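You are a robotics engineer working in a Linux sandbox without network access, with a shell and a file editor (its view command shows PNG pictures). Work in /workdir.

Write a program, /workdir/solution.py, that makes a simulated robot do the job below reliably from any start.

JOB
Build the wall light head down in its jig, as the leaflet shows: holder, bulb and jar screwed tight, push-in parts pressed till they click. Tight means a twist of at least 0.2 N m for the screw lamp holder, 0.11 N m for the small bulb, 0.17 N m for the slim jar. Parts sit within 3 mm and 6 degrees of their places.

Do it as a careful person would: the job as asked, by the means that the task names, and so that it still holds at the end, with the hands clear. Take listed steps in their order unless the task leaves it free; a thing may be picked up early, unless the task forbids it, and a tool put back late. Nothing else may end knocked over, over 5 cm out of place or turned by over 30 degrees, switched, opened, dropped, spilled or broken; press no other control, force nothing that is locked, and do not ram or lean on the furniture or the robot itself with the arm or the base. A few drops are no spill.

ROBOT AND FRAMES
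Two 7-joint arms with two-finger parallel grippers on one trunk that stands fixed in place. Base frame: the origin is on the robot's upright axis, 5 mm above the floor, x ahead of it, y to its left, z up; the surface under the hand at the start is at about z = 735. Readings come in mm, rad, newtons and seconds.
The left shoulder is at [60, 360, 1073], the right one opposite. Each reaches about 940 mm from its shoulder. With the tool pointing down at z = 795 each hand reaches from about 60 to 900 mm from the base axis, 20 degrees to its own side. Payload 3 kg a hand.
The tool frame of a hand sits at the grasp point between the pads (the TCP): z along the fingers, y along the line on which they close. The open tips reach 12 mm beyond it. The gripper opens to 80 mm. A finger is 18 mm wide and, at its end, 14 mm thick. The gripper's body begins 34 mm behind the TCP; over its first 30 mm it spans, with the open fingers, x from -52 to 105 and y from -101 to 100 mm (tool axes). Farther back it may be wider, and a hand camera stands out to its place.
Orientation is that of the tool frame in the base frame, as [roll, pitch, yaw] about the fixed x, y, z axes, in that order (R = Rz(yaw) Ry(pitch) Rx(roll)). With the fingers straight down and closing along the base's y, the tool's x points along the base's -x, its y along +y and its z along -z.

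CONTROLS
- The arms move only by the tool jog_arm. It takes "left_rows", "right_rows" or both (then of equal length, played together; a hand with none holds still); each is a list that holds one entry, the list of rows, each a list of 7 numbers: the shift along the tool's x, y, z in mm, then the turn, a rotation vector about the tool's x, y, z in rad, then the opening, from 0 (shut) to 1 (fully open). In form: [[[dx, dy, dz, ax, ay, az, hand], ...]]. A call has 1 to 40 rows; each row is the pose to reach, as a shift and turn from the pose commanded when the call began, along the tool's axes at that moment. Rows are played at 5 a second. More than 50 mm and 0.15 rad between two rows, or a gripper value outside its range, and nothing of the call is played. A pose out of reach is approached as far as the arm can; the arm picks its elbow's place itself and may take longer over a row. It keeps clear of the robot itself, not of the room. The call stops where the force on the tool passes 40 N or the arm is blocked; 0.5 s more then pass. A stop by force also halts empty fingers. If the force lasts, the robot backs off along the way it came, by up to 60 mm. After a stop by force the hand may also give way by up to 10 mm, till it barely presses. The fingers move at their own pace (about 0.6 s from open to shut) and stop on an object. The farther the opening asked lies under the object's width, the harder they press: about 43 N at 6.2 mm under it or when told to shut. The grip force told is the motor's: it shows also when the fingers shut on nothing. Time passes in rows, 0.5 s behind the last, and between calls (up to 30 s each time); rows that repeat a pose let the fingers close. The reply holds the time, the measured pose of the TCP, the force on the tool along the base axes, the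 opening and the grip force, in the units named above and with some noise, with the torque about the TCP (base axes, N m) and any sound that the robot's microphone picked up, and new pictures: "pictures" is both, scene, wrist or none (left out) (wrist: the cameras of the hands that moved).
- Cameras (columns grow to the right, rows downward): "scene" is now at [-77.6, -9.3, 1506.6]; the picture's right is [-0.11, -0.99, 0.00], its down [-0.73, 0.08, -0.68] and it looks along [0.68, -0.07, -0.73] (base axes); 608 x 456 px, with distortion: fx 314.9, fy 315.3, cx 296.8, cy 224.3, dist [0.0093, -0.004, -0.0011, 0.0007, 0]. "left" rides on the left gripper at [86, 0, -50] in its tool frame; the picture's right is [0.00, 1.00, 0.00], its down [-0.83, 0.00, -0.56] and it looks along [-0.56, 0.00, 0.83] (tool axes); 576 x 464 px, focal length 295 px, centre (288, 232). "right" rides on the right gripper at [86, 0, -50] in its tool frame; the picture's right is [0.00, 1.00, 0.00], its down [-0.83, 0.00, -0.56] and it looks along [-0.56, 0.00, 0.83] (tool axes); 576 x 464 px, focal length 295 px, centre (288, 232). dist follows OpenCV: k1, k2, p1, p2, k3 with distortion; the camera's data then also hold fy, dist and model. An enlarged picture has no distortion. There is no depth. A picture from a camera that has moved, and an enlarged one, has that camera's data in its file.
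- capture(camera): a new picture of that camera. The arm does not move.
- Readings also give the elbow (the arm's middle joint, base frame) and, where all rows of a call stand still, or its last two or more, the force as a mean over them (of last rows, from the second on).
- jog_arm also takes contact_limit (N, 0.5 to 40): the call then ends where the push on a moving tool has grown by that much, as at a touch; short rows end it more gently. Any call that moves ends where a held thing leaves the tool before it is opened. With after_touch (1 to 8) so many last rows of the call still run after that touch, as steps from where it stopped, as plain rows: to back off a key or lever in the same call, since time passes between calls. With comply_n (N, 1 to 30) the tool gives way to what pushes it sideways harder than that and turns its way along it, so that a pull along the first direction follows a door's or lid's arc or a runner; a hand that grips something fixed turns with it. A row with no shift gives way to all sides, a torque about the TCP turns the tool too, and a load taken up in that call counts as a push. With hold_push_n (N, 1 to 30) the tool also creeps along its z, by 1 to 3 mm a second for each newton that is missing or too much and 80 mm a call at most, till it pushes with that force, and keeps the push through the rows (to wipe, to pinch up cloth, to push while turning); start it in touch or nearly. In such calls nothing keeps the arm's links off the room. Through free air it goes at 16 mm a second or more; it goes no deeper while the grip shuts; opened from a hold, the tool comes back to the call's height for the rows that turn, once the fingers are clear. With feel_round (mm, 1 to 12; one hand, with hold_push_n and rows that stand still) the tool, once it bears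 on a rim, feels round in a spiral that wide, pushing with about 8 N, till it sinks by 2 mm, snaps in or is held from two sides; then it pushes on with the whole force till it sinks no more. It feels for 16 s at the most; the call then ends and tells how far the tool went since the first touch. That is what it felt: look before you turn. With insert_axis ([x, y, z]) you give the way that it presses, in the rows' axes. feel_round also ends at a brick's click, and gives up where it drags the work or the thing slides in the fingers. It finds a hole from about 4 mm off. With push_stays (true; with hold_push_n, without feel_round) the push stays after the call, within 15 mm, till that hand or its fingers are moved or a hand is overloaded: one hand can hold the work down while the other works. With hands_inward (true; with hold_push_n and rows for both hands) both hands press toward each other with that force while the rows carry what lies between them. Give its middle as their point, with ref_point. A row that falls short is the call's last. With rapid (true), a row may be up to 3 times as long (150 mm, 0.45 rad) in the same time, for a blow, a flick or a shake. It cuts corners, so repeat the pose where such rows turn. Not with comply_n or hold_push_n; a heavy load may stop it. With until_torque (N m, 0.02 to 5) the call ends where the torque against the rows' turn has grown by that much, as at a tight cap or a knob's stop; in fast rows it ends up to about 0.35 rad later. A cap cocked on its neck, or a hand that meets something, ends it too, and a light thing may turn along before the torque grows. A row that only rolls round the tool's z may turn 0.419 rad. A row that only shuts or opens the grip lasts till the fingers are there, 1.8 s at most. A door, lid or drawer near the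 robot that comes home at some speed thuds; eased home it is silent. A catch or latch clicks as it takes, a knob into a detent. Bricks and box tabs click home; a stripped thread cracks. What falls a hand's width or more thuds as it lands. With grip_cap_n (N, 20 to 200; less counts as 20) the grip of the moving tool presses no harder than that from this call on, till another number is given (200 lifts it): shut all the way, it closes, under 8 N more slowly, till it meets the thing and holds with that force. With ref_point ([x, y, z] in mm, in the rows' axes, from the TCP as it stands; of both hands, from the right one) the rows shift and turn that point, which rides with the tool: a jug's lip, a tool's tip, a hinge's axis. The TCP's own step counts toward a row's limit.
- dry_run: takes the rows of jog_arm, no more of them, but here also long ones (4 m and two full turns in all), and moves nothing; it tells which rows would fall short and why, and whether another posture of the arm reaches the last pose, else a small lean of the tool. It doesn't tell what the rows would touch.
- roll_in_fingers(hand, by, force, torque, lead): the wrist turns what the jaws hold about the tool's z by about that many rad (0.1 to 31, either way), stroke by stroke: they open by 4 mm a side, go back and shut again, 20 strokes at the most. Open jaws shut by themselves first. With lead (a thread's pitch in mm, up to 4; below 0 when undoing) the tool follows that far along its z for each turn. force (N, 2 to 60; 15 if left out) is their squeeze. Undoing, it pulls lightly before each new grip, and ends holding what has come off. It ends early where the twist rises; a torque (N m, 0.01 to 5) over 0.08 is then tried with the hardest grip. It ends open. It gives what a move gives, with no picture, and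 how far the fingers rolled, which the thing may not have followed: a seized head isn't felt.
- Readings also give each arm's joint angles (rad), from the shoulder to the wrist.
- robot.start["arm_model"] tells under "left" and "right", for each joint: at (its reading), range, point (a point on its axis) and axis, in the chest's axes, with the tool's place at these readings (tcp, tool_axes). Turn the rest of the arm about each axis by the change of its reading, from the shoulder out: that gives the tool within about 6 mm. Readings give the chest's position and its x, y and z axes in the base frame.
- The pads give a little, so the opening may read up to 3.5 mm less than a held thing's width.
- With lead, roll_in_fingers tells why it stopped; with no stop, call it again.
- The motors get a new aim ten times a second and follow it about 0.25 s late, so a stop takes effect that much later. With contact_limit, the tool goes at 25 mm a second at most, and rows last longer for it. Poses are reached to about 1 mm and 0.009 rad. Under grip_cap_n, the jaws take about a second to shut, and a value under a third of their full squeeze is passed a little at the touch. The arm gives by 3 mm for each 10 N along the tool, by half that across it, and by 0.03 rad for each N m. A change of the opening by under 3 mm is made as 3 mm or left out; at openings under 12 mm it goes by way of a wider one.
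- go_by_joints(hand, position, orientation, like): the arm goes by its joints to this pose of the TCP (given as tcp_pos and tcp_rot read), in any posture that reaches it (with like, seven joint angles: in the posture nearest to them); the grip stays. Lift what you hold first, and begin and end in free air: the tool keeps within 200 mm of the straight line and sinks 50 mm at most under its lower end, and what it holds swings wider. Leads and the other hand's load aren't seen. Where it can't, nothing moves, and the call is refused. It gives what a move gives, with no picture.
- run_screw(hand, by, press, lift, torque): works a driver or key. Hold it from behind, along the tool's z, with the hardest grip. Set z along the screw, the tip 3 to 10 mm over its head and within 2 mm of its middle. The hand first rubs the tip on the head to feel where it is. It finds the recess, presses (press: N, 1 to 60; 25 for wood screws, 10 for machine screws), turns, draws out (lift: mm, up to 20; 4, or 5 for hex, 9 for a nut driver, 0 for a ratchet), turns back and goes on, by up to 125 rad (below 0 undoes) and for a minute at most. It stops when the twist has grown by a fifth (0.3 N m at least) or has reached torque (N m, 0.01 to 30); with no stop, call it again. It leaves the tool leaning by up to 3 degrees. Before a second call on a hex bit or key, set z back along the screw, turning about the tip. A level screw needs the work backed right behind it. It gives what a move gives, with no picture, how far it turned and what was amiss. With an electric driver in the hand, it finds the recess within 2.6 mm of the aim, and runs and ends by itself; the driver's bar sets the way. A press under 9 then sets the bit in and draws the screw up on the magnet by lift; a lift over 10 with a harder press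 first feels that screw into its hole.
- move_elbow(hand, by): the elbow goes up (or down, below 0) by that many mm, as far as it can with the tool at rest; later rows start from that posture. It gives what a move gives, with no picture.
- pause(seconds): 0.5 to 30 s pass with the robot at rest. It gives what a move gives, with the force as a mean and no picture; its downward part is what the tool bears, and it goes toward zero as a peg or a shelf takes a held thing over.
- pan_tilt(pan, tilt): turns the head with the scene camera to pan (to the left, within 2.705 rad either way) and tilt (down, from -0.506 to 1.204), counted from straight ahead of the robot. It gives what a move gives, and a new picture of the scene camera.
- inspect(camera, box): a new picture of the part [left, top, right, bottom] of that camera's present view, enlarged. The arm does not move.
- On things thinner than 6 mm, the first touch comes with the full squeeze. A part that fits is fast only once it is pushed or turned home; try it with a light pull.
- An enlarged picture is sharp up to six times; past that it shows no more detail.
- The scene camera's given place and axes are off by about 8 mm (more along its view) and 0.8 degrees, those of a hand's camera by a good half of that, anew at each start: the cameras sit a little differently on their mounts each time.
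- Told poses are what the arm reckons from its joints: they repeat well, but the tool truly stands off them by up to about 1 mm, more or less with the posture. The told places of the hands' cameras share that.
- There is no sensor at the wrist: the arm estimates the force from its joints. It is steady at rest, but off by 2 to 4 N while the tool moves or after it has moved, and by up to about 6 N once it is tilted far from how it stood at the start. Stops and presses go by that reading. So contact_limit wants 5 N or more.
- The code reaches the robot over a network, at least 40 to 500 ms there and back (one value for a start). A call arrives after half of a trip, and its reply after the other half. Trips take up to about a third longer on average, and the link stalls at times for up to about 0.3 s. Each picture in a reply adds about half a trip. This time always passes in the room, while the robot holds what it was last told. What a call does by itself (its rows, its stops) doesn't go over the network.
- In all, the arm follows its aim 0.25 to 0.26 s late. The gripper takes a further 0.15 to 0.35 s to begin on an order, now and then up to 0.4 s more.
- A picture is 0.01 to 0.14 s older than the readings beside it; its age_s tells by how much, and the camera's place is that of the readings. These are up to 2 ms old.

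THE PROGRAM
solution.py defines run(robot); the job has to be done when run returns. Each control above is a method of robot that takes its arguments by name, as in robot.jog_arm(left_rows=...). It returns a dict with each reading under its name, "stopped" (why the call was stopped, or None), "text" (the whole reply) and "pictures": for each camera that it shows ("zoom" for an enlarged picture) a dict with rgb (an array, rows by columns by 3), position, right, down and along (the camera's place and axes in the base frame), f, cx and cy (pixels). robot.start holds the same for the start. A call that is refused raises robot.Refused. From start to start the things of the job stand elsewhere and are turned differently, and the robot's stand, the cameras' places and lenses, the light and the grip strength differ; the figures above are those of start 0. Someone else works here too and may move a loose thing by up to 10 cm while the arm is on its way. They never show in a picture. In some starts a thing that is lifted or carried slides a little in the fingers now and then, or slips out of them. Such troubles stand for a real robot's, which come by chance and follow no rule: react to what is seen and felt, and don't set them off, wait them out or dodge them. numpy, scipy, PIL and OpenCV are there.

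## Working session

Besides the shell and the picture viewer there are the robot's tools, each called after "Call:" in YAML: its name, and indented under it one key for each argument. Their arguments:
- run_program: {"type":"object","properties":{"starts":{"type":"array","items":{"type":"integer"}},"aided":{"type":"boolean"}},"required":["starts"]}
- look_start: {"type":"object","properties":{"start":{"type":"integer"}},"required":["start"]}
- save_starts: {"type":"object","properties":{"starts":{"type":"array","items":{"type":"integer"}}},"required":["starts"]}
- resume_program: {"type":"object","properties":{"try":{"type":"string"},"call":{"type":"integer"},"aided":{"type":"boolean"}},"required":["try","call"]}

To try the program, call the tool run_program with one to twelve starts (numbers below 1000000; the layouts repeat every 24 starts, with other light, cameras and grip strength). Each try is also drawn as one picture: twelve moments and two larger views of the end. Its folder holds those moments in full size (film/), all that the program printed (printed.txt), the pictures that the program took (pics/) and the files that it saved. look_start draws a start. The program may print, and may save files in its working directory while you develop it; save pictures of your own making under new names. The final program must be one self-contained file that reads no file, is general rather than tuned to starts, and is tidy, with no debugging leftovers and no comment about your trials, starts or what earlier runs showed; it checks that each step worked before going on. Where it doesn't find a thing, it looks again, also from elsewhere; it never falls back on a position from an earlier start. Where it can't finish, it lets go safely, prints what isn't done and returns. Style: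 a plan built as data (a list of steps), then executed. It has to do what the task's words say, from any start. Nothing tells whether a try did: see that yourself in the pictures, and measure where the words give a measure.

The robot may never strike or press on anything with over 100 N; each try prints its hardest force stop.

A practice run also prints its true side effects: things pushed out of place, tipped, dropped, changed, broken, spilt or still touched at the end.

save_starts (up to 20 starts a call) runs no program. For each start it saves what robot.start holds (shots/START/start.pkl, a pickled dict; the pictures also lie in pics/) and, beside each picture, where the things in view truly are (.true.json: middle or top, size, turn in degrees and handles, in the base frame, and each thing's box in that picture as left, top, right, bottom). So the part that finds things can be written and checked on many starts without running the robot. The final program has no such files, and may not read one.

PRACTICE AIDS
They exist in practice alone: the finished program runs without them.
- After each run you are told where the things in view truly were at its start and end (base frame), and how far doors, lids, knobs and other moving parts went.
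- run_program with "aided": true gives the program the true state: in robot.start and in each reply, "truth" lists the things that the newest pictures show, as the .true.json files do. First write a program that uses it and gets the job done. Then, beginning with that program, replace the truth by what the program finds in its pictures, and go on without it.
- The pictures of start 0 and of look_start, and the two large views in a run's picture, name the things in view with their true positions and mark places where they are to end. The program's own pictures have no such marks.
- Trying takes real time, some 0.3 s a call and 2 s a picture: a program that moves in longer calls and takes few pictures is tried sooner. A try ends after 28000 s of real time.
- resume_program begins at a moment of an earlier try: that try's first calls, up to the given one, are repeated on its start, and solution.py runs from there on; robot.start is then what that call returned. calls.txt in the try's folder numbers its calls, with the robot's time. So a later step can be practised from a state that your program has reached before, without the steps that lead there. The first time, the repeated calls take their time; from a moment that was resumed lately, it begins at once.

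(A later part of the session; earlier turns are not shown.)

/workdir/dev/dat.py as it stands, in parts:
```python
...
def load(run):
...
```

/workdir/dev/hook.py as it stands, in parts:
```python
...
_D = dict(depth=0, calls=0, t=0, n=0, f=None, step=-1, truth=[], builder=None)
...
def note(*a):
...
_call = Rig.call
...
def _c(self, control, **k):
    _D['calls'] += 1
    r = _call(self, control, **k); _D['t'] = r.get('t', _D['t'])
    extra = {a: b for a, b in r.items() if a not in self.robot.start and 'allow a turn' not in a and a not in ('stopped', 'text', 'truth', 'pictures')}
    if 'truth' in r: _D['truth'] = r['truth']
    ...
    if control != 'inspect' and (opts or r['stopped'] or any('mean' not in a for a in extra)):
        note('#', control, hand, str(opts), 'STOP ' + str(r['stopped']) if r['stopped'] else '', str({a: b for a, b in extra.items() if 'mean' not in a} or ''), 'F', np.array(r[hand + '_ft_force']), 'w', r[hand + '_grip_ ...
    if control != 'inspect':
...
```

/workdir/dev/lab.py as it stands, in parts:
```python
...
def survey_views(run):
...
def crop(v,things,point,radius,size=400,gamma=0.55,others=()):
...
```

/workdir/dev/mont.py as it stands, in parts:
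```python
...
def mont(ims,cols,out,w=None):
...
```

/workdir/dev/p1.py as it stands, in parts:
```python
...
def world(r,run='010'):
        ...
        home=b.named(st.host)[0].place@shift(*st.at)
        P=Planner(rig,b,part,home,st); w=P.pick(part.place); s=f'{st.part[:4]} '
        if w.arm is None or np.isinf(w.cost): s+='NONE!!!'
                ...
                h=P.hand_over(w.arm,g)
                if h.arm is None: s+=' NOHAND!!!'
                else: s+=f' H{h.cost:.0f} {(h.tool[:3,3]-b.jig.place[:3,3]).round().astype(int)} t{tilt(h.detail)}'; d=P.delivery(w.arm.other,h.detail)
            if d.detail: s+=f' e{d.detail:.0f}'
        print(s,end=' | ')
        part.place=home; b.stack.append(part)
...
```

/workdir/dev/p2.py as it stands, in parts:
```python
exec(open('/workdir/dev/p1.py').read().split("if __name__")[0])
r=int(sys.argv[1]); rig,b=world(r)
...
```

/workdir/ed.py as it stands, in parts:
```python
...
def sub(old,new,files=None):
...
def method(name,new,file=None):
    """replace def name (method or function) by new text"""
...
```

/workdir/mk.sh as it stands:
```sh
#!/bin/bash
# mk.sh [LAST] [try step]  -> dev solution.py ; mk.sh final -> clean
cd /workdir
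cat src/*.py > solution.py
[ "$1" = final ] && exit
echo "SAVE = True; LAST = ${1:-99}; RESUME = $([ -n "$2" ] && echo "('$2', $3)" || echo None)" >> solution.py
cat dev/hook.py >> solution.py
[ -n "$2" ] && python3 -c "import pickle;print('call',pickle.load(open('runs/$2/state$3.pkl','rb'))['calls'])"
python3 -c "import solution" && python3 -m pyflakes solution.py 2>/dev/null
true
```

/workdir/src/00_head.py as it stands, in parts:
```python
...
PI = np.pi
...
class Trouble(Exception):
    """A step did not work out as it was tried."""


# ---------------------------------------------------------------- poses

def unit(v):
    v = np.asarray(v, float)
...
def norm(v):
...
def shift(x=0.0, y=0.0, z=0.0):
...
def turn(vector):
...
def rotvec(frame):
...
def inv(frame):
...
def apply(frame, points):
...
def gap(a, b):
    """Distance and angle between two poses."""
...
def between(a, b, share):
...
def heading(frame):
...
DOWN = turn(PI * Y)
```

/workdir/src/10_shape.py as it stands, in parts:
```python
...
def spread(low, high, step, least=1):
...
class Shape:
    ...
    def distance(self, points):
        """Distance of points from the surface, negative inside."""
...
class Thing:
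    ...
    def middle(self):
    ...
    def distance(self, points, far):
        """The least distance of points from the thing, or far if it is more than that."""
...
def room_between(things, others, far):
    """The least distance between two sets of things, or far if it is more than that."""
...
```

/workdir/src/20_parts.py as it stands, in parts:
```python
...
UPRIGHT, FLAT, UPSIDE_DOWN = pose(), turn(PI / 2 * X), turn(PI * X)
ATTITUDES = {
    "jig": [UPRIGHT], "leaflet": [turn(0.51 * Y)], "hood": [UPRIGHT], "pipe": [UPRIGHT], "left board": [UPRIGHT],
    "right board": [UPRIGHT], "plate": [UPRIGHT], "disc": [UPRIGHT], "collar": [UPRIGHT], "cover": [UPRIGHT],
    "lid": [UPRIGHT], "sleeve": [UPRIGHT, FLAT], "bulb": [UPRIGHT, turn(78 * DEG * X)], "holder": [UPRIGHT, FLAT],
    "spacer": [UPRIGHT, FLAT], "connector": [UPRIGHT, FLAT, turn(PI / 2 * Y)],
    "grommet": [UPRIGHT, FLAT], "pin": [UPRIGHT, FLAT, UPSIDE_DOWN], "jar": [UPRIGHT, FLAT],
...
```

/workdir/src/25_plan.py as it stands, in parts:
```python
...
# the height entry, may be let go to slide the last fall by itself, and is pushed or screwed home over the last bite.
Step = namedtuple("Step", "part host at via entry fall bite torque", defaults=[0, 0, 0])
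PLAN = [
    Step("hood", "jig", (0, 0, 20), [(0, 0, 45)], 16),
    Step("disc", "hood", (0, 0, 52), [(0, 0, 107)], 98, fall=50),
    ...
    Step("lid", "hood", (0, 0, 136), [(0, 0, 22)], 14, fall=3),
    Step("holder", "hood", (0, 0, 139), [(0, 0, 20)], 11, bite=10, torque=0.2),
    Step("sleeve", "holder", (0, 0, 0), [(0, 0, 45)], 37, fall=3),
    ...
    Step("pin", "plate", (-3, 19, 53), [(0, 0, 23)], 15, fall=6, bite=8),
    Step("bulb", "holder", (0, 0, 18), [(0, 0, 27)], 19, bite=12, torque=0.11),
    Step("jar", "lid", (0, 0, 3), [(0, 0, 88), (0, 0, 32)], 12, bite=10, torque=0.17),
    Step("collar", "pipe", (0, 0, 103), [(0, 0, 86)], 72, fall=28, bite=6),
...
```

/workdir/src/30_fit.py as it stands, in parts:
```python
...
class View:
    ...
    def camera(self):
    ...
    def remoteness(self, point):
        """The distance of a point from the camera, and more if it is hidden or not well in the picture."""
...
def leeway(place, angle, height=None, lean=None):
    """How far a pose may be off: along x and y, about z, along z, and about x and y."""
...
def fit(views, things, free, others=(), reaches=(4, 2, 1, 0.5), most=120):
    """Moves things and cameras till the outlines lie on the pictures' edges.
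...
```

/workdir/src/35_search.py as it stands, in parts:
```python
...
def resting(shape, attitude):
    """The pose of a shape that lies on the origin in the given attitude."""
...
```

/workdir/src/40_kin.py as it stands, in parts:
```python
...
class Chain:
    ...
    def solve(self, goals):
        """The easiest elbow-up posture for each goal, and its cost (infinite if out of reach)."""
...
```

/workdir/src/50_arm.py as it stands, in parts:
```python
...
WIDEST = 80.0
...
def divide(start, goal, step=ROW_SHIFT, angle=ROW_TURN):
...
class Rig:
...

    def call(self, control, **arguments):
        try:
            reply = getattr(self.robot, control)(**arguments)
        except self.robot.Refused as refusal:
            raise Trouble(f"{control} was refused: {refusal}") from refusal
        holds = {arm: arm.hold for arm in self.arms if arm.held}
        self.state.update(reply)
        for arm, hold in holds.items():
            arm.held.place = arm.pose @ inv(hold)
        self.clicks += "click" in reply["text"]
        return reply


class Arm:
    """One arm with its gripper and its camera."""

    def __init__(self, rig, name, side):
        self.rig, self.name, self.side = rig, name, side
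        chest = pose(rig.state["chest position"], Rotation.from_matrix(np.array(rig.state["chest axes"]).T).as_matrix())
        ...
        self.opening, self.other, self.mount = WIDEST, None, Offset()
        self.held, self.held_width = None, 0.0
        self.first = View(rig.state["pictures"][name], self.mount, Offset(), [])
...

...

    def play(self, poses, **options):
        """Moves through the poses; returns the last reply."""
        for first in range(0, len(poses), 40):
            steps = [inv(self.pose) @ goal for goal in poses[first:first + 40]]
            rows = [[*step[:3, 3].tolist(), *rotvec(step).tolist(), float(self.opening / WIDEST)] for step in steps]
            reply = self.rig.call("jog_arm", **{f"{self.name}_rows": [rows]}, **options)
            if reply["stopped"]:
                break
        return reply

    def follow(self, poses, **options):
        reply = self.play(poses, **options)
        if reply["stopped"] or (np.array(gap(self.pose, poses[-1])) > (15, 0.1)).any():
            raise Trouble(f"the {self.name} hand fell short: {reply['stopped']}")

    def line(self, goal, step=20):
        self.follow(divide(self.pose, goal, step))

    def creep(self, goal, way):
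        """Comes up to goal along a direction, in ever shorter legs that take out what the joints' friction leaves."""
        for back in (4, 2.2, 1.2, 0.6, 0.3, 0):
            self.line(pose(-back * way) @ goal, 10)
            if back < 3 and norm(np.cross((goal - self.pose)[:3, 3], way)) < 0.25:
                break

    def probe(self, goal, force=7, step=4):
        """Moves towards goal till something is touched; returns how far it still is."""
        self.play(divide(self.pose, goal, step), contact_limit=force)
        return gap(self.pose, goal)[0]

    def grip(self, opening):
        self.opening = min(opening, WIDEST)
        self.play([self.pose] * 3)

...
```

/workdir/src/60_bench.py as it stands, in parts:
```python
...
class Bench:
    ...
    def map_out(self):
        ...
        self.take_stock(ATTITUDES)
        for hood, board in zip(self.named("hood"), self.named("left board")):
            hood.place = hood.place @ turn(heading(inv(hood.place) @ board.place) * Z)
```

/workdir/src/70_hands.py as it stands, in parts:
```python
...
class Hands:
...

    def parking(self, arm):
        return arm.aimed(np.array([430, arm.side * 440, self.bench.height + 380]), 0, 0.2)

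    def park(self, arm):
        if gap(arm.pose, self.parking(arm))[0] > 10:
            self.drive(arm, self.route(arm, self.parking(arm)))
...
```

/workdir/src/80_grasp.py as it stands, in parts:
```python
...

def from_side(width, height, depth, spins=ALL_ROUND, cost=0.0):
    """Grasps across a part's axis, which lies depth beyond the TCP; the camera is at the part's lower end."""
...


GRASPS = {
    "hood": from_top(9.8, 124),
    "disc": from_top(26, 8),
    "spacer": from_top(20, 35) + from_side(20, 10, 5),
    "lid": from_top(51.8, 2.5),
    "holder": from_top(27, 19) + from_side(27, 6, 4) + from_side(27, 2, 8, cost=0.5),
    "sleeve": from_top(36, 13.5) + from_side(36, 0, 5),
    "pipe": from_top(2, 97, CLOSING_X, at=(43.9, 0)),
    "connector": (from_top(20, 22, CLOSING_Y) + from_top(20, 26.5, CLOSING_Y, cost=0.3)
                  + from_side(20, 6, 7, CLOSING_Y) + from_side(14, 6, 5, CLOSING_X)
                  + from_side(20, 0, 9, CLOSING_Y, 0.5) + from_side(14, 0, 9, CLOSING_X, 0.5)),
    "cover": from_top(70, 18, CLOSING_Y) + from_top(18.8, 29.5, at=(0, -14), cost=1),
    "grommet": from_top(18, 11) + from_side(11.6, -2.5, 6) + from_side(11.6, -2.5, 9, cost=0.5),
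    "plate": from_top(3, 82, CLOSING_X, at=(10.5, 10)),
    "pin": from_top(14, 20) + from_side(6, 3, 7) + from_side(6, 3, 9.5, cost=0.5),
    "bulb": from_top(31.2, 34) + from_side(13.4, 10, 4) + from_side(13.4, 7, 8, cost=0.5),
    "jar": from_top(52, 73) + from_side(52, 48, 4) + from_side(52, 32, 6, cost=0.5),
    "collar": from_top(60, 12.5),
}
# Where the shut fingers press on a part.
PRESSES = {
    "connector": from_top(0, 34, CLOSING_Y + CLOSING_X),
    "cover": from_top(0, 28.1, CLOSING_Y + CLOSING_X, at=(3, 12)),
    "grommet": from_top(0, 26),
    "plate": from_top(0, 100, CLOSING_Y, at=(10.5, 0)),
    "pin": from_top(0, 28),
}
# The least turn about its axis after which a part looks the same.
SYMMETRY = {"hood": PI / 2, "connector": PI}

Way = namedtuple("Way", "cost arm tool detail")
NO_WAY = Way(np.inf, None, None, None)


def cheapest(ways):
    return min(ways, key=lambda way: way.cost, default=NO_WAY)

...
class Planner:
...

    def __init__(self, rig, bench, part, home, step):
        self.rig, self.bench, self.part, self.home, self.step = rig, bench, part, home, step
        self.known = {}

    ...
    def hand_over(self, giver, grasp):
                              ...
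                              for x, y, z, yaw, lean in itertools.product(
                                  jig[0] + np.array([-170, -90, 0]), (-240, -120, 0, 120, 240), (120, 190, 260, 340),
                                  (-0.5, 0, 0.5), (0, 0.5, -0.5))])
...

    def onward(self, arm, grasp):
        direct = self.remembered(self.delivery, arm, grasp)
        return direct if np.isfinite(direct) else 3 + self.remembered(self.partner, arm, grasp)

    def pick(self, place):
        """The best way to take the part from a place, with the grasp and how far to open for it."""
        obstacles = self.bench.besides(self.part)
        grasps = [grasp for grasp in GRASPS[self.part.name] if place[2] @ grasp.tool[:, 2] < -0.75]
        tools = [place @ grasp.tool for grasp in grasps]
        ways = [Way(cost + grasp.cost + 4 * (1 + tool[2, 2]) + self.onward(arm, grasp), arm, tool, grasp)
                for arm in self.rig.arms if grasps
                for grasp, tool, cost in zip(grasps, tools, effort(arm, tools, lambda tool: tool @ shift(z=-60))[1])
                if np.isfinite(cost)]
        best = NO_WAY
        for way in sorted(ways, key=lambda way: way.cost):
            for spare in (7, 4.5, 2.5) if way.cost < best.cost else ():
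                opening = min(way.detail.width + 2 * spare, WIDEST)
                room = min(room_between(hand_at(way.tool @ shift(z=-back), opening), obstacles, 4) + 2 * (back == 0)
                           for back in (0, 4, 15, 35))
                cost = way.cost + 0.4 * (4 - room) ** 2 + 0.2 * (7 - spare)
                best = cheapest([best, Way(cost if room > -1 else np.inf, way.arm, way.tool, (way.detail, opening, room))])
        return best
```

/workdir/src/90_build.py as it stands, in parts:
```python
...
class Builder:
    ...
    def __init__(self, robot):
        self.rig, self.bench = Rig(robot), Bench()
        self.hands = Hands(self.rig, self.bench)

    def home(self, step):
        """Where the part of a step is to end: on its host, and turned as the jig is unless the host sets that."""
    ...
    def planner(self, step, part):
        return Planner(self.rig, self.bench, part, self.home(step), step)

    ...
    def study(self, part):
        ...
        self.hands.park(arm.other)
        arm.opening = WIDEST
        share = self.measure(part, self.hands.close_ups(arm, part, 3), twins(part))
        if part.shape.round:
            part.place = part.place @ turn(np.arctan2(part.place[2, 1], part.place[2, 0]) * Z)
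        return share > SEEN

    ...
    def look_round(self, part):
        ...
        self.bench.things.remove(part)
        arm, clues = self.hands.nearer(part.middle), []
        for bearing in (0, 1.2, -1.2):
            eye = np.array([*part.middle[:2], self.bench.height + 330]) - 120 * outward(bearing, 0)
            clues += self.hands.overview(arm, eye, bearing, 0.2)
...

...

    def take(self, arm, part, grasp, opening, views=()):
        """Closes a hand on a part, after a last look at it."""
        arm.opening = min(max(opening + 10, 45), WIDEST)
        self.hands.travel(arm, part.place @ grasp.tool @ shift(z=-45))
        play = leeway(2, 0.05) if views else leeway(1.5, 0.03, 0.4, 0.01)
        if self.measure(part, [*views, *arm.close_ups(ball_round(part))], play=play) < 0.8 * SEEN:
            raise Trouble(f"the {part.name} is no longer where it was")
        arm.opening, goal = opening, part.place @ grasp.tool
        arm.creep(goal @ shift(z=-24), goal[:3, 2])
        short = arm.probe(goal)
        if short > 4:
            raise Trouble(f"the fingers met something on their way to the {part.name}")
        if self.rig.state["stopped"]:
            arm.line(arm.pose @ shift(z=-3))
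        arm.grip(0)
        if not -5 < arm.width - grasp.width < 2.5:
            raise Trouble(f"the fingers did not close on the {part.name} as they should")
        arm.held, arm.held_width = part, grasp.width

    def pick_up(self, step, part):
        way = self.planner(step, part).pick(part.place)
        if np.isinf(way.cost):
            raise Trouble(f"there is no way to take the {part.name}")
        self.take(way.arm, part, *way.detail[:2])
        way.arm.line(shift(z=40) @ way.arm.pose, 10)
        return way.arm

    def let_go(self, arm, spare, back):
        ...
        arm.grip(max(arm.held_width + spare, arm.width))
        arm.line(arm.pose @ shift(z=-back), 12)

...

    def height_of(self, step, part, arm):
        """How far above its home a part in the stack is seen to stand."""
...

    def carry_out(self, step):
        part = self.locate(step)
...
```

View /workdir/v/a.png

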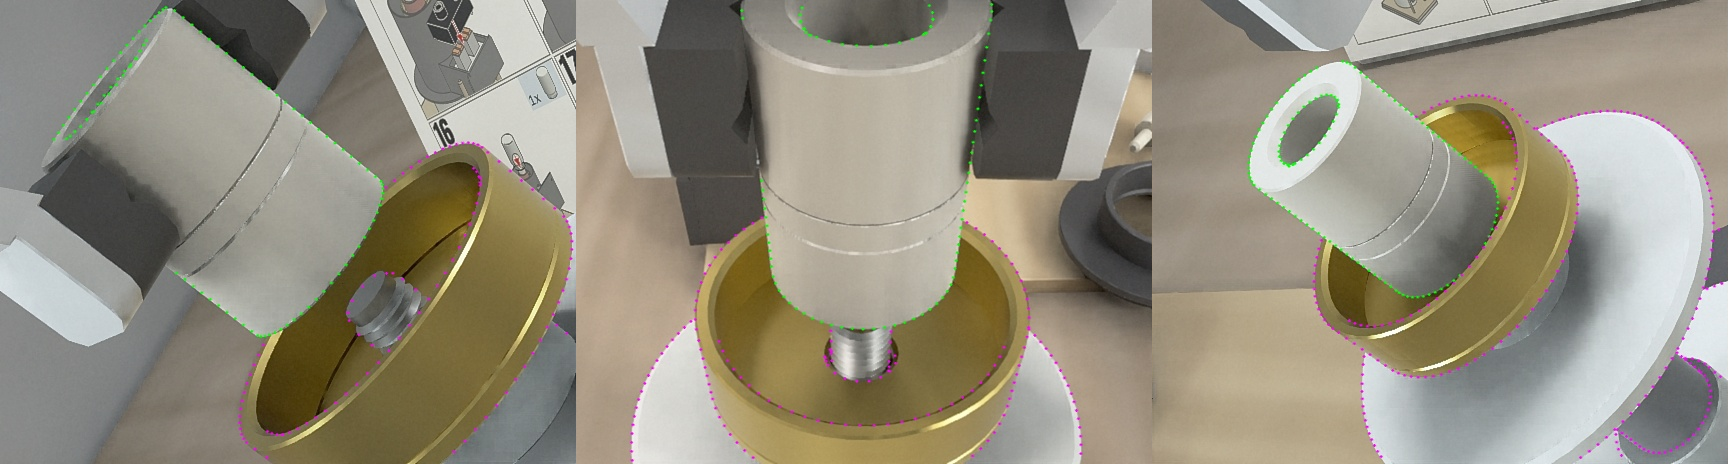

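```bash
cd /workdir && python3 - <<'E'
from ed import *
method('play','''
    def play(self, poses, **options):
        """Moves through the poses; returns the last reply."""
        for first in range(0, len(poses), 40):
            batch = poses[first:first + 40]
            steps = [inv(self.aim) @ goal for goal in batch]
            rows = [[*step[:3, 3].tolist(), *rotvec(step).tolist(), float(self.opening / WIDEST)] for step in steps]
            self.aim = batch[-1]
            reply = self.rig.call("jog_arm", **{f"{self.name}_rows": [rows]}, **options)
            if reply["stopped"]:
                break
        return reply

    def take_note(self, hold):
        """After a call: reckons what pose is commanded, which the joints' friction hides, and where the load is."""
        close = np.less(gap(self.aim, self.pose), (1.6, 0.015)).all()
        self.aim = between(self.pose, self.aim, 0.65 * close)
        if self.held:
            self.held.place = self.pose @ inv(hold)
''')
method('call','''
    def call(self, control, **arguments):
        holds = [arm.hold if arm.held else None for arm in self.arms]
        try:
            reply = getattr(self.robot, control)(**arguments)
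            self.state.update(reply)
        except self.robot.Refused as refusal:
            raise Trouble(f"{control} was refused: {refusal}") from refusal
        finally:
            for arm, hold in zip(self.arms, holds):
                if f"{arm.name}_rows" in arguments or arguments.get("hand") == arm.name:
                    arm.take_note(hold)
        self.clicks += "click" in reply["text"]
        for arm in self.arms:
            if arm.held and (f"({arm.name} hand): the held thing left" in reply["text"] or arm.width < arm.held_width - 8):
                raise Dropped(f"the {arm.held.name} slipped out of the {arm.name} hand")
        return reply
''')
sub('''    """A step did not work out as it was tried."""
''','''    """A step did not work out as it was tried."""


class Dropped(Trouble):
    """A part is no longer in the hand."""
''')
sub("self.held, self.held_width = None, 0.0","self.aim, self.held, self.held_width = self.pose, None, 0.0")
sub("self.play([self.pose] * 3)","self.play([self.aim] * 3)")
sub("self.follow(divide(self.pose, goal, step))","self.follow(divide(self.aim, goal, step))")
sub("self.play(divide(self.pose, goal, step), contact_limit=force)","self.play(divide(self.aim, goal, step), contact_limit=force)")
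method('creep','''
    def creep(self, goal, way):
        """Comes up to goal along a direction, in ever shorter legs till the tool is well on that line."""
        for back in (2.5, 1.2, 0.5, 0):
            self.line(pose(-back * way) @ goal, 10)
            if norm(np.cross((goal - self.pose)[:3, 3], way)) < 0.4:
                break

    def push(self, force, way):
        """Presses along a direction for two seconds."""
        self.play([self.aim] * 10, hold_push_n=force, insert_axis=(way @ self.aim[:3, :3]).tolist())
''')
method('parking','''
    def parking(self, arm):
        aside = max([400, *(arm.side * jig.place[1, 3] + 520 for jig in self.bench.named("jig"))])
        return arm.aimed(np.array([430, arm.side * aside, self.bench.height + 380]), 0, 0.2)
''')
sub('''        for hood, board in zip(self.named("hood"), self.named("left board")):
            hood.place = hood.place @ turn(heading(inv(hood.place) @ board.place) * Z)
''','')
method('from_side','''
def from_side(width, height, depth, spins=ALL_ROUND, cost=0.0, rolls=(0, PI)):
    """Grasps across a part's axis, which lies depth beyond the TCP; unrolled, the camera is at the part's lower end."""
    return [Grasp(shift(z=height) @ turn(spin * Z) @ turn(-PI / 2 * Y) @ DOWN @ turn(roll * Z) @ turn(tilt * Y)
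                  @ shift(z=-depth), width, cost + 2 * abs(tilt))
            for spin, roll, tilt in itertools.product(spins, rolls, (0, 0.25, -0.25))]


def by_ends(length, depth, spins=ALL_ROUND):
    return from_side(length, length / 2, depth, spins, 0.5, CLOSING_X)
''')
s=open('src/80_grasp.py').read()
a=s.index('GRASPS = {'); b=s.index('# The least turn')
s=s[:a]+'''GRASPS = {
    "hood": from_top(9.8, 124),
    "disc": from_top(26, 8),
    "spacer": from_top(20, 35) + from_side(20, 10, 5) + from_side(20, 34, 5),
    "lid": from_top(51.8, 2.5) + from_top(51.8, 8, cost=1),
    "holder": (from_top(27, 19) + from_side(27, 6, 4) + from_side(27, 2, 8, cost=0.5) + from_side(27, 18, 6)
               + from_side(27, 33, 8) + by_ends(37, 6)),
    "sleeve": from_top(36, 13.5) + from_side(36, 0, 5),
    "pipe": from_top(2, 97, CLOSING_X, at=(43.9, 0)),
    "connector": (from_top(20, 22, CLOSING_Y) + from_top(20, 26.5, CLOSING_Y, cost=0.3)
                  + [grasp for height, cost in ((6, 0), (0, 0.5), (16, 0), (28, 0.5)) for higher in (0, 1)
                     for grasp in from_side(20, height, 7 + 3.5 * higher, CLOSING_Y, cost + higher)
                     + from_side(14, height, 5 + 5.5 * higher, CLOSING_X, cost + higher)]
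                  + by_ends(34, 7, CLOSING_X + CLOSING_Y)),
    "cover": from_top(70, 18, CLOSING_Y) + from_top(18.8, 29.5, at=(0, -14), cost=1),
    "grommet": (from_top(18, 11) + from_side(11.6, -2.5, 6) + from_side(11.6, -2.5, 9, cost=0.5)
                + from_side(18, 14, 7) + from_side(18, 22, 9, cost=0.5) + by_ends(26, 8)),
    "plate": from_top(3, 82, CLOSING_X, at=(10.5, 10)),
    "pin": (from_top(14, 20) + from_side(6, 3, 7) + from_side(6, 3, 9.5, cost=0.5) + from_side(6, -1.5, 8, cost=1)
            + from_side(14, 21, 8) + from_side(14, 30, 9, cost=0.5) + by_ends(28, 8)),
    "bulb": (from_top(31.2, 34) + from_side(13.4, 10, 4) + from_side(13.4, 7, 8, cost=0.5)
             + from_side(31.2, 42, 5)),
    "jar": from_top(52, 73) + from_side(52, 48, 4) + from_side(52, 32, 6, cost=0.5) + from_side(52, 80, 6, cost=0.5),
    "collar": from_top(60, 12.5),
}
# Where the shut fingers press on a part.
PRESSES = {
    "connector": from_top(0, 34, CLOSING_Y + CLOSING_X),
    "cover": from_top(0, 28.1, at=(0, 12)),
    "grommet": from_top(0, 26),
    "plate": from_top(0, 100, at=(10.5, 0)),
    "pin": from_top(0, 28),
    "collar": [grasp for spin in ALL_ROUND for grasp in
               from_top(0, 10.3, (spin, spin + PI), at=43 * np.array([np.cos(spin), np.sin(spin)]))],
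}
'''+s[b:]
open('src/80_grasp.py','w').write(s)
sub('''    def __init__(self, rig, bench, part, home, step):
        self.rig, self.bench, self.part, self.home, self.step = rig, bench, part, home, step
''','''    def __init__(self, hands, part, home, step):
        self.hands, self.rig, self.bench = hands, hands.rig, hands.bench
        self.part, self.home, self.step = part, home, step
''')
sub('''jig[0] + np.array([-170, -90, 0]), (-240, -120, 0, 120, 240), (120, 190, 260, 340),''','''jig[0] + np.array([-120, -50, 20]), (-240, -120, 0, 120, 240), (110, 180, 260, 340),''')
method('onward','''
    def onward(self, arm, grasp):
        """What it costs to go on from a grasp: to deliver, to hand over, or to put the part down and take it anew."""
        if "best" not in self.known:
            self.known["best"] = min(self.remembered(self.delivery, *pair)
                                     for pair in itertools.product(self.rig.arms, GRASPS[self.part.name]))
        direct = self.remembered(self.delivery, arm, grasp)
        return direct if np.isfinite(direct) else min(3 + self.remembered(self.partner, arm, grasp), self.known["best"] + 11)

    def put_down(self, arm, grasp):
        """The tool's pose for laying the part on a free spot of a board, from which it can be taken better."""
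        shape, obstacles = self.part.shape, self.bench.besides(self.part)
        spots = [apply(board.place, (x, y, 0)) for board in self.bench.boards for x, y in itertools.product(
            *(spread(low + shape.radius, high - shape.radius, 30) for low, high in board.shape.boxes[0, :2]))]
        ring = np.array([outward(bearing, 0) for bearing in ALL_ROUND])
        area = np.vstack([ring * r + 6 * Z for r in spread(0, shape.radius + 30, 6)])
        spots = [spot for spot in spots if min(thing.distance(area + spot, 3) for thing in obstacles) >= 3]
        spots.sort(key=lambda spot: max(norm(spot - each.chain.points[0]) for each in self.rig.arms)
                   - 2 * min(thing.distance(spot[None] + 70 * Z, 70) for thing in obstacles))
        rests = [min((resting(shape, attitude @ turn(spin * Z)) for spin in spins_of(self.part)),
                     key=lambda rest: rest[2] @ grasp.tool[:, 2]) for attitude in ATTITUDES[self.part.name]
                 if attitude is not UPRIGHT or self.part.name not in TOPPLING]
        ways = []
        for spot, rest, yaw in itertools.product(spots[:12:3], rests, ALL_ROUND[::4]):
            place = pose(spot) @ turn(yaw * Z) @ rest
            tool = place @ grasp.tool
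            if tool[2, 2] < -0.8 and room_between(hand_at(shift(z=4) @ tool, grasp.width + 10), obstacles, 3) > 2:
                ways.append(Way(arm.chain.solve(tool)[1][0] + self.pick(place).cost, arm, tool, None))
        return cheapest(ways)

    def finishing(self, grasps):
        """The easiest of the grasps on the part where it stands in the stack."""
        tools, obstacles = [self.part.place @ grasp.tool for grasp in grasps], self.bench.besides(self.part)
        ways = [Way(cost + grasp.cost, arm, tool, grasp) for arm in self.rig.arms
                for grasp, tool, cost in zip(grasps, tools, effort(arm, tools, lambda tool: shift(z=50) @ tool)[1])]
        best = NO_WAY
        for way in sorted(ways, key=lambda way: way.cost):
            if way.cost < best.cost:
                lowest = shift(z=min(self.home[2, 3] - self.part.place[2, 3], 0)) @ way.tool
                room = room_between(hand_at(lowest, way.detail.width + 4 * (way.detail.width > 0)), obstacles, 4)
                best = cheapest([best, way._replace(cost=way.cost + 0.3 * (4 - room) ** 2)])
        return best
''')
sub('''        ways = [Way(cost + grasp.cost + 4 * (1 + tool[2, 2]) + self.onward(arm, grasp), arm, tool, grasp)
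                for arm in self.rig.arms if grasps
                for grasp, tool, cost in zip(grasps, tools, effort(arm, tools, lambda tool: tool @ shift(z=-60))[1])
                if np.isfinite(cost)]
''','''        ways = []
        for arm in self.rig.arms if grasps else ():
            crowding = max(0, 400 - abs(place[1, 3] - self.hands.parking(arm.other)[1, 3])) ** 3 / 2e6
            ways += [Way(cost + crowding + grasp.cost + 4 * (1 + tool[2, 2]) + self.onward(arm, grasp), arm, tool, grasp)
                     for grasp, tool, cost in zip(grasps, tools, effort(arm, tools, lambda tool: tool @ shift(z=-60))[1])
                     if np.isfinite(cost)]
''')
sub('''SYMMETRY = {"hood": PI / 2, "connector": PI}
''','''SYMMETRY = {"hood": PI / 2, "connector": PI}
TOPPLING = ("hood", "plate", "grommet", "pin", "bulb")
''')
sub('"part host at via entry fall bite torque", defaults=[0, 0, 0]','"part host at via entry fall bite torque lead", defaults=[0, 0, 0, 0]')
sub('torque=0.2)','torque=0.2, lead=1.5)'); sub('torque=0.11)','torque=0.11, lead=2.8)'); sub('torque=0.17)','torque=0.17, lead=3)')
sub('(0, 0, 20), [(0, 0, 45)], 16)','(0, 0, 18.3), [(0, 0, 47)], 17.7)')
sub("Planner(self.rig, self.bench, part,","Planner(self.hands, part,")
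sub('''        arm.opening = WIDEST
        share = self''','''        arm.opening = WIDEST
        for board in self.bench.named("left board") if part.name == "hood" else ():
            part.place = part.place @ turn(heading(inv(part.place) @ board.place) * Z)
        share = self''')
method('take','''
    def take(self, arm, part, grasp, opening, views=()):
        """Closes a hand on a part, after a last look at it."""
        arm.opening = min(max(opening + 10, 45), WIDEST)
        ready = part.place @ grasp.tool @ shift(z=-45)
        self.hands.travel(arm, ready)
        play = leeway(2, 0.05) if views else leeway(1.5, 0.03, 0.4, 0.01)
        if self.measure(part, [*views, *arm.close_ups(ball_round(part))], play=play) < 0.8 * SEEN:
            raise Trouble(f"the {part.name} is no longer where it was")
        arm.opening, goal = opening, part.place @ grasp.tool
        arm.creep(goal @ shift(z=-24), goal[:3, 2])
        if arm.probe(goal) < 4:
            if self.rig.state["stopped"]:
                arm.line(arm.aim @ shift(z=-2))
            arm.grip(0)
            if -5 < arm.width - grasp.width < 2.5:
                arm.held, arm.held_width = part, grasp.width
                return
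            arm.grip(opening)
        arm.line(ready, 12)
        raise Trouble(f"the fingers did not close on the {part.name} as they should")
''')
method('pass_on','''
    def pass_on(self, way):
        """Gives a part to the other hand, which takes it as the step needs."""
        giver, taker, part = way.arm, way.arm.other, way.arm.held
        self.hands.travel(giver, way.tool)
        taker.opening = WIDEST
        views = self.hands.close_ups(taker, part, 1, giver.close_ups(ball_round(part)))
        if self.measure(part, views, play=IN_HAND) < 0.8 * SEEN:
            raise Trouble(f"the {part.name} does not show in the hand")
        self.take(taker, part, way.detail, way.detail.width + 12, views)
        self.let_go(giver, 8, 60)

    def lay_down(self, way):
        self.hands.travel(way.arm, shift(z=25) @ way.tool)
        way.arm.probe(shift(z=-1) @ way.tool, force=6)
        self.let_go(way.arm, 10, 50)
''')
method('insert','''
    def insert(self, step, way):
        """Lines the held part up over its home, lowers it, and fastens it if the grasp allows that."""
        arm, part, early = way.arm, way.arm.held, way.detail
        self.hands.travel(arm, way.tool @ inv(arm.hold) @ shift(*step.via[0]) @ shift(z=10) @ arm.hold)
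        foot = part.shape.points[part.shape.points[:, 2] < 12]
        points, eyes, views = apply(part.place, np.vstack([foot, foot - 14 * Z])), [arm.eye], []
        arm.other.opening = WIDEST
        if part.name in SYMMETRY and self.hands.watch(arm.other, points, eyes):
            eyes, views = [arm.eye, arm.other.eye], arm.other.close_ups(*self.balls(part))
        self.hands.watch(arm.other, points, eyes, arm.body(way.tool) + arm.body(shift(z=60) @ arm.pose))
        self.line_up(step, arm, step.via[0], views)
        above = arm.aim
        for offset in step.via[1:]:
            arm.probe(self.aim(step, part) @ shift(*offset) @ arm.hold)
            self.line_up(step, arm, offset)
        goal = self.aim(step, part) @ arm.hold
        arm.creep(shift(z=step.entry + 0.5) @ goal, -Z)
        note("crept", self.offset(step, part))
        arm.probe(shift(z=early or -2) @ goal)
        note("probed", self.offset(step, part))
        if self.offset(step, part)[2, 3] > max(step.bite, early + 2.5):
            arm.line(above, 8)
            raise Trouble(f"the {part.name} caught on its way in")
        if step.torque and goal[2, 2] < -0.995:
            arm.held = None
            self.bench.stack.append(part)
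            self.screw(step, arm, part)
        else:
            if not early and not step.torque:
                self.press(step, arm, part)
            self.bench.stack.append(part)
        self.let_go(arm, 4, 50)

    def offset(self, step, part):
        return inv(self.aim(step, part)) @ part.place

    def press(self, step, arm, part):
        clicks = self.rig.clicks
        arm.push(30 if step.bite else 12, -Z)
        note("pushed", self.offset(step, part))
        arm.line(shift(z=1) @ arm.pose, 3)
        note("eased", arm.read("ft_force"))
        if self.rig.clicks > clicks:
            self.fast.append(part)

    def screw(self, step, arm, part):
        """Turns a part till it is tight, with a twist well over the least one."""
        self.hands.park(arm.other)
        for _ in range(6):
            reply = self.rig.call("roll_in_fingers", hand=arm.name, by=30, force=20, torque=1.35 * step.torque, lead=step.lead)
            arm.opening = arm.width
            if not reply["text"].split("\\n")[-1].startswith("strokes"):
                self.fast.append(part)
                return

    def drive_home(self, step, part):
        """Screws or presses home a part that stands loose in the stack."""
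        grasps = PRESSES.get(part.name) or [grasp for grasp in GRASPS[part.name]
                                            if grasp.tool[2, 2] < (-0.999 if step.torque else -0.8)]
        way = self.planner(step, part).finishing(grasps)
        if np.isinf(way.cost):
            raise Trouble(f"no hand can get at the {part.name}")
        arm, grasp = way.arm, way.detail
        if grasp.width:
            self.take(arm, part, grasp, grasp.width + 8)
            arm.held = None
        else:
            arm.opening = arm.held_width = 0
            self.hands.travel(arm, shift(z=12) @ way.tool)
            arm.probe(shift(z=-step.entry) @ way.tool)
        (self.screw if step.torque else self.press)(step, arm, part)
        self.let_go(arm, 4 * (grasp.width > 0), 50)
''')
method('height_of','''
    def is_home(self, step, part):
        """Looks from two sides whether a part in the stack sits where it should."""
        part.place, views = self.aim(step, part), []
        for arm in sorted(self.rig.arms, key=lambda arm: norm(arm.eye - part.middle)):
            arm.opening = WIDEST
            self.hands.watch(arm, apply(part.place, part.shape.points), [view.camera[:3, 3] for view in views])
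            views += arm.close_ups(*self.balls(part))
        guesses = [part.place @ shift(z=z) for z in np.arange(6, step.entry + 6, 8)]
        share = self.measure(part, views, guesses, leeway(2, 0.05, 4, 0.03), self.bench.stack[:-1])
        note("verify", share, self.offset(step, part))
        if share < 0.8 * SEEN:
            self.bench.stack.remove(part)
            raise Trouble(f"the {part.name} does not show in its place")
        return np.less(gap(pose(), self.offset(step, part)), (2, 0.07)).all()
''')
method('carry_out','''
    def advance(self, step, count):
        """Does the next thing that a step needs, after which the stack holds count things; tells when all is done."""
        arm = next((arm for arm in self.rig.arms if arm.held), None)
        if arm:
            planner, grasp = self.planner(step, arm.held), Grasp(arm.hold, arm.held_width, 0)
            for plan, act in ((planner.delivery, lambda way: self.insert(step, way)),
                              (planner.hand_over, self.pass_on), (planner.put_down, self.lay_down)):
                way = plan(arm, grasp)
                if np.isfinite(way.cost):
                    act(way)
                    return False
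            raise Trouble(f"the {step.part} cannot go in as it is held")
        if len(self.bench.stack) < count:
            self.pick_up(step, self.locate(step))
            return False
        part = self.bench.stack[-1]
        if self.is_home(step, part) and (part in self.fast or not step.torque):
            return True
        self.drive_home(step, part)
        return False

    def carry_out(self, step):
        count, troubles = len(self.bench.stack) + 1, []
        for _ in range(14):
            try:
                if self.advance(step, count):
                    return
            except Trouble as trouble:
                troubles.append(trouble)
                if len(troubles) > 3:
                    break
                for arm in self.rig.arms:
                    if arm.held and isinstance(trouble, Dropped):
                        part, arm.held = arm.held, None
                        self.look_round(part)
        raise Trouble(troubles[-1] if troubles else f"the {step.part} does not go home")
''')
sub('''        way.arm.line(shift(z=40) @ way.arm.pose, 10)
        return way.arm
''','''        way.arm.line(shift(z=40) @ way.arm.aim, 9)
''')
sub("arm.line(arm.pose @ shift(z=-back), 12)","arm.line(arm.aim @ shift(z=-back), 12)")
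sub('''        self.hands = Hands(self.rig, self.bench)
''','''        self.hands = Hands(self.rig, self.bench)
        self.fast = []
''')
sub('''        arm, clues = self.hands.nearer(part.middle), []
''','''        arm, clues = self.hands.nearer(part.middle), []
        arm.opening = WIDEST
''')
sub("'STOP ' + str(r['stopped']) if r['stopped'] else ''","'STOP ' + str(r['stopped'])[11:70] if r['stopped'] else ''")
sub("and 'allow a turn' not in a","and 'allow a turn' not in a and 'stopped in' not in a")
sub("""    r = _call(self, control, **k); _D['t']""","""    try: r = _call(self, control, **k)
    except Dropped: note('# DROP', control, self.state['stopped'], self.left.width, self.right.width); raise
    _D['t']""")
sub("P=Planner(rig,b,part,home,st)","P=Planner(Hands(rig,b),part,home,st)",['dev/p1.py'])
sub("if h.arm is None: s+=' NOHAND!!!'","if h.arm is None: q=P.put_down(w.arm,g); s+=f' PUT{q.cost:.0f}'",['dev/p1.py'])
sub("        print(s,end=' | ')","        if 'PUT' in s or 'NONE' in s or 'room' in s: print(s,end=' | ')",['dev/p1.py'])
sub(" {(h.tool[:3,3]-b.jig.place[:3,3]).round().astype(int)}","",['dev/p1.py'])
E
sed -i 's/| find | res |/| find | res |probe ->|contact_limit.: 7. +F|/' lg; sed -i 's/:- find | res |/:- find | res |probe ->|contact_limit.: 7. +F|/; s/|height_of)/|is_home|advance)/' lg
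./mk.sh; (timeout 550 python3 dev/p1.py 0 8 2 3 4 5 > /tmp/a.txt 2>&1 &  timeout 550 python3 dev/p1.py 11 1 6 7 9 10 > /tmp/b.txt 2>&1; wait; cat /tmp/a.txt /tmp/b.txt)
```

```text
== 0 [636.  12.] 43
conn r-76 c7 room2.8 sp7 H2 t-16 | grom r-135 c9 room1.6 sp7 H4 t-24 | pin r-90 c8 room2.3 sp2 H2 t0 e1 | 56 s
== 8 [750. 104.] 110
pipe r0 c12 PUTinf | conn r-135 c10 room1.2 sp7 H4 t-24 | conn l76 c22 room0.7 sp7 PUT6 | cove r0 c11 PUT2 | pin r-90 c10 room2.2 sp2 H2 t0 e1 | bulb r-90 c7 room2.6 sp2 H1 t0 | 52 s
== 2 [554. -97.] -70
conn r-121 c16 room0.9 sp7 PUT5 | grom l104 c9 room2.8 sp7 H2 t0 | bulb NONE!!! | 61 s
== 3 [575.   2.] -85
hold l-90 c5 room2.2 sp7 H1 t0 | 56 s
== 4 [552. -76.] -149
grom NONE!!! | 53 s
== 5 [656.  60.] -94
hold l-90 c7 room2.3 sp2 H1 t0 | conn l-149 c8 room2.5 sp7 H4 t-24 | conn r-90 c9 room2.5 sp7 H5 t16 e8 | grom r90 c12 PUT4 | 62 s
== 11 [ 710. -150.] -47
conn r-135 c14 PUT7 | grom r-76 c12 PUT4 | pin l-104 c6 room2.8 sp7 H2 t0 e1 | 49 s
== 1 [568. -29.] -88
conn r-90 c7 room2.8 sp2 H3 t24 | pin r-90 c8 room1.8 sp2 H2 t0 e2 | 59 s
== 6 [584. -31.] -143
conn NONE!!! | grom r-135 c9 room2.0 sp7 H4 t-24 | 59 s
== 7 [642.  -3.] -19
conn r90 c16 PUT6 | pin r-76 c7 room2.5 sp7 H3 t8 e2 | 49 s
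== 9 [576.  39.] 16
grom r-135 c13 room0.1 sp7 H4 t-24 | bulb r-76 c11 room0.1 sp7 H1 t0 | 58 s
== 10 [540.  73.] 86
conn r-135 c11 room0.9 sp7 H4 t-24 | conn r-90 c10 room2.2 sp4 H5 t0 e9 | pin r-135 c16 room1.2 sp7 PUT4 | 70 s
```

```bash
cd /workdir && cat > dev/p3.py <<'E'
exec(open('/workdir/dev/p1.py').read().split("if __name__")[0])
ims=[]
for a in sys.argv[1:]:
    r,name=a.split(':'); rig,b=world(int(r)); d,V,M=survey_views(f'010_start{r}')
    for h,m in pickle.load(open(f'runs/010_start{r}/fit.pkl','rb'))['M'].items(): M[h].place=m
    for part in b.named(name):
        if part.shape.round: part.place=part.place@turn(np.arctan2(part.place[2,1],part.place[2,0])*Z)
        res=[]
        for g in GRASPS[name]:
            t=part.place@g.tool
            if t[2,2]<-0.75: res.append((*min((round(float(room_between([h],[o],4)),1),h.name[0],o.name[:5]) for h in hand_at(t,g.width+5) for o in b.besides(part)),g.width,[round(float(a.chain.solve(t)[1][0]),1) for a in rig.arms]))
        res.sort(reverse=True); print(a,part.middle.round(),part.place[2,:3].round(2),res[:4])
        if res[0][0]<2 or len(b.named(name))==1:
          for v in sorted(V,key=lambda v:v.remoteness(part.middle))[:2]: ims.append(crop(v,[part]+b.besides(part)[1:],part.middle,60,300,0.8))
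mont(ims,6,'v/a.png')
E
python3 dev/p3.py 2:bulb 4:grommet 6:connector
```

```text
2:bulb [507.  -3. 758.] [ 1. -0.  0.] [(3.1, 'f', 'jig', 13.4, [0.5, 0.1]), (3.1, 'f', 'jig', 13.4, [0.4, 0.1]), (2.9, 'f', 'jig', 13.4, [0.2, 0.1]), (2.9, 'f', 'jig', 13.4, [0.1, 0.1])]
4:grommet [ 358. -386.  763.] [ 1.   -0.    0.04] [(-2.4, 'f', 'right', 18, [inf, 1.2]), (-2.4, 'f', 'right', 18, [inf, 1.1]), (-4.9, 'f', 'jar', 26, [inf, 2.7]), (-5.1, 'f', 'jar', 26, [inf, 2.8])]
6:connector [ 593. -365.  766.] [-1.    0.01 -0.01] [(-2.8, 'p', 'plate', 34, [inf, 0.2]), (-2.8, 'p', 'plate', 34, [inf, 0.1]), (-2.8, 'f', 'right', 20, [inf, 0.3]), (-3.7, 'p', 'plate', 20, [inf, 0.3])]
6:connector [ 382. -237.  757.] [-1.    0.06  0.02] [(1.7, 'f', 'table', 34, [0.1, 1.2]), (1.7, 'f', 'table', 34, [0.1, 1.1]), (0.6, 'f', 'table', 34, [0.2, 5.5]), (0.6, 'f', 'table', 34, [0.1, 5.5])]
```

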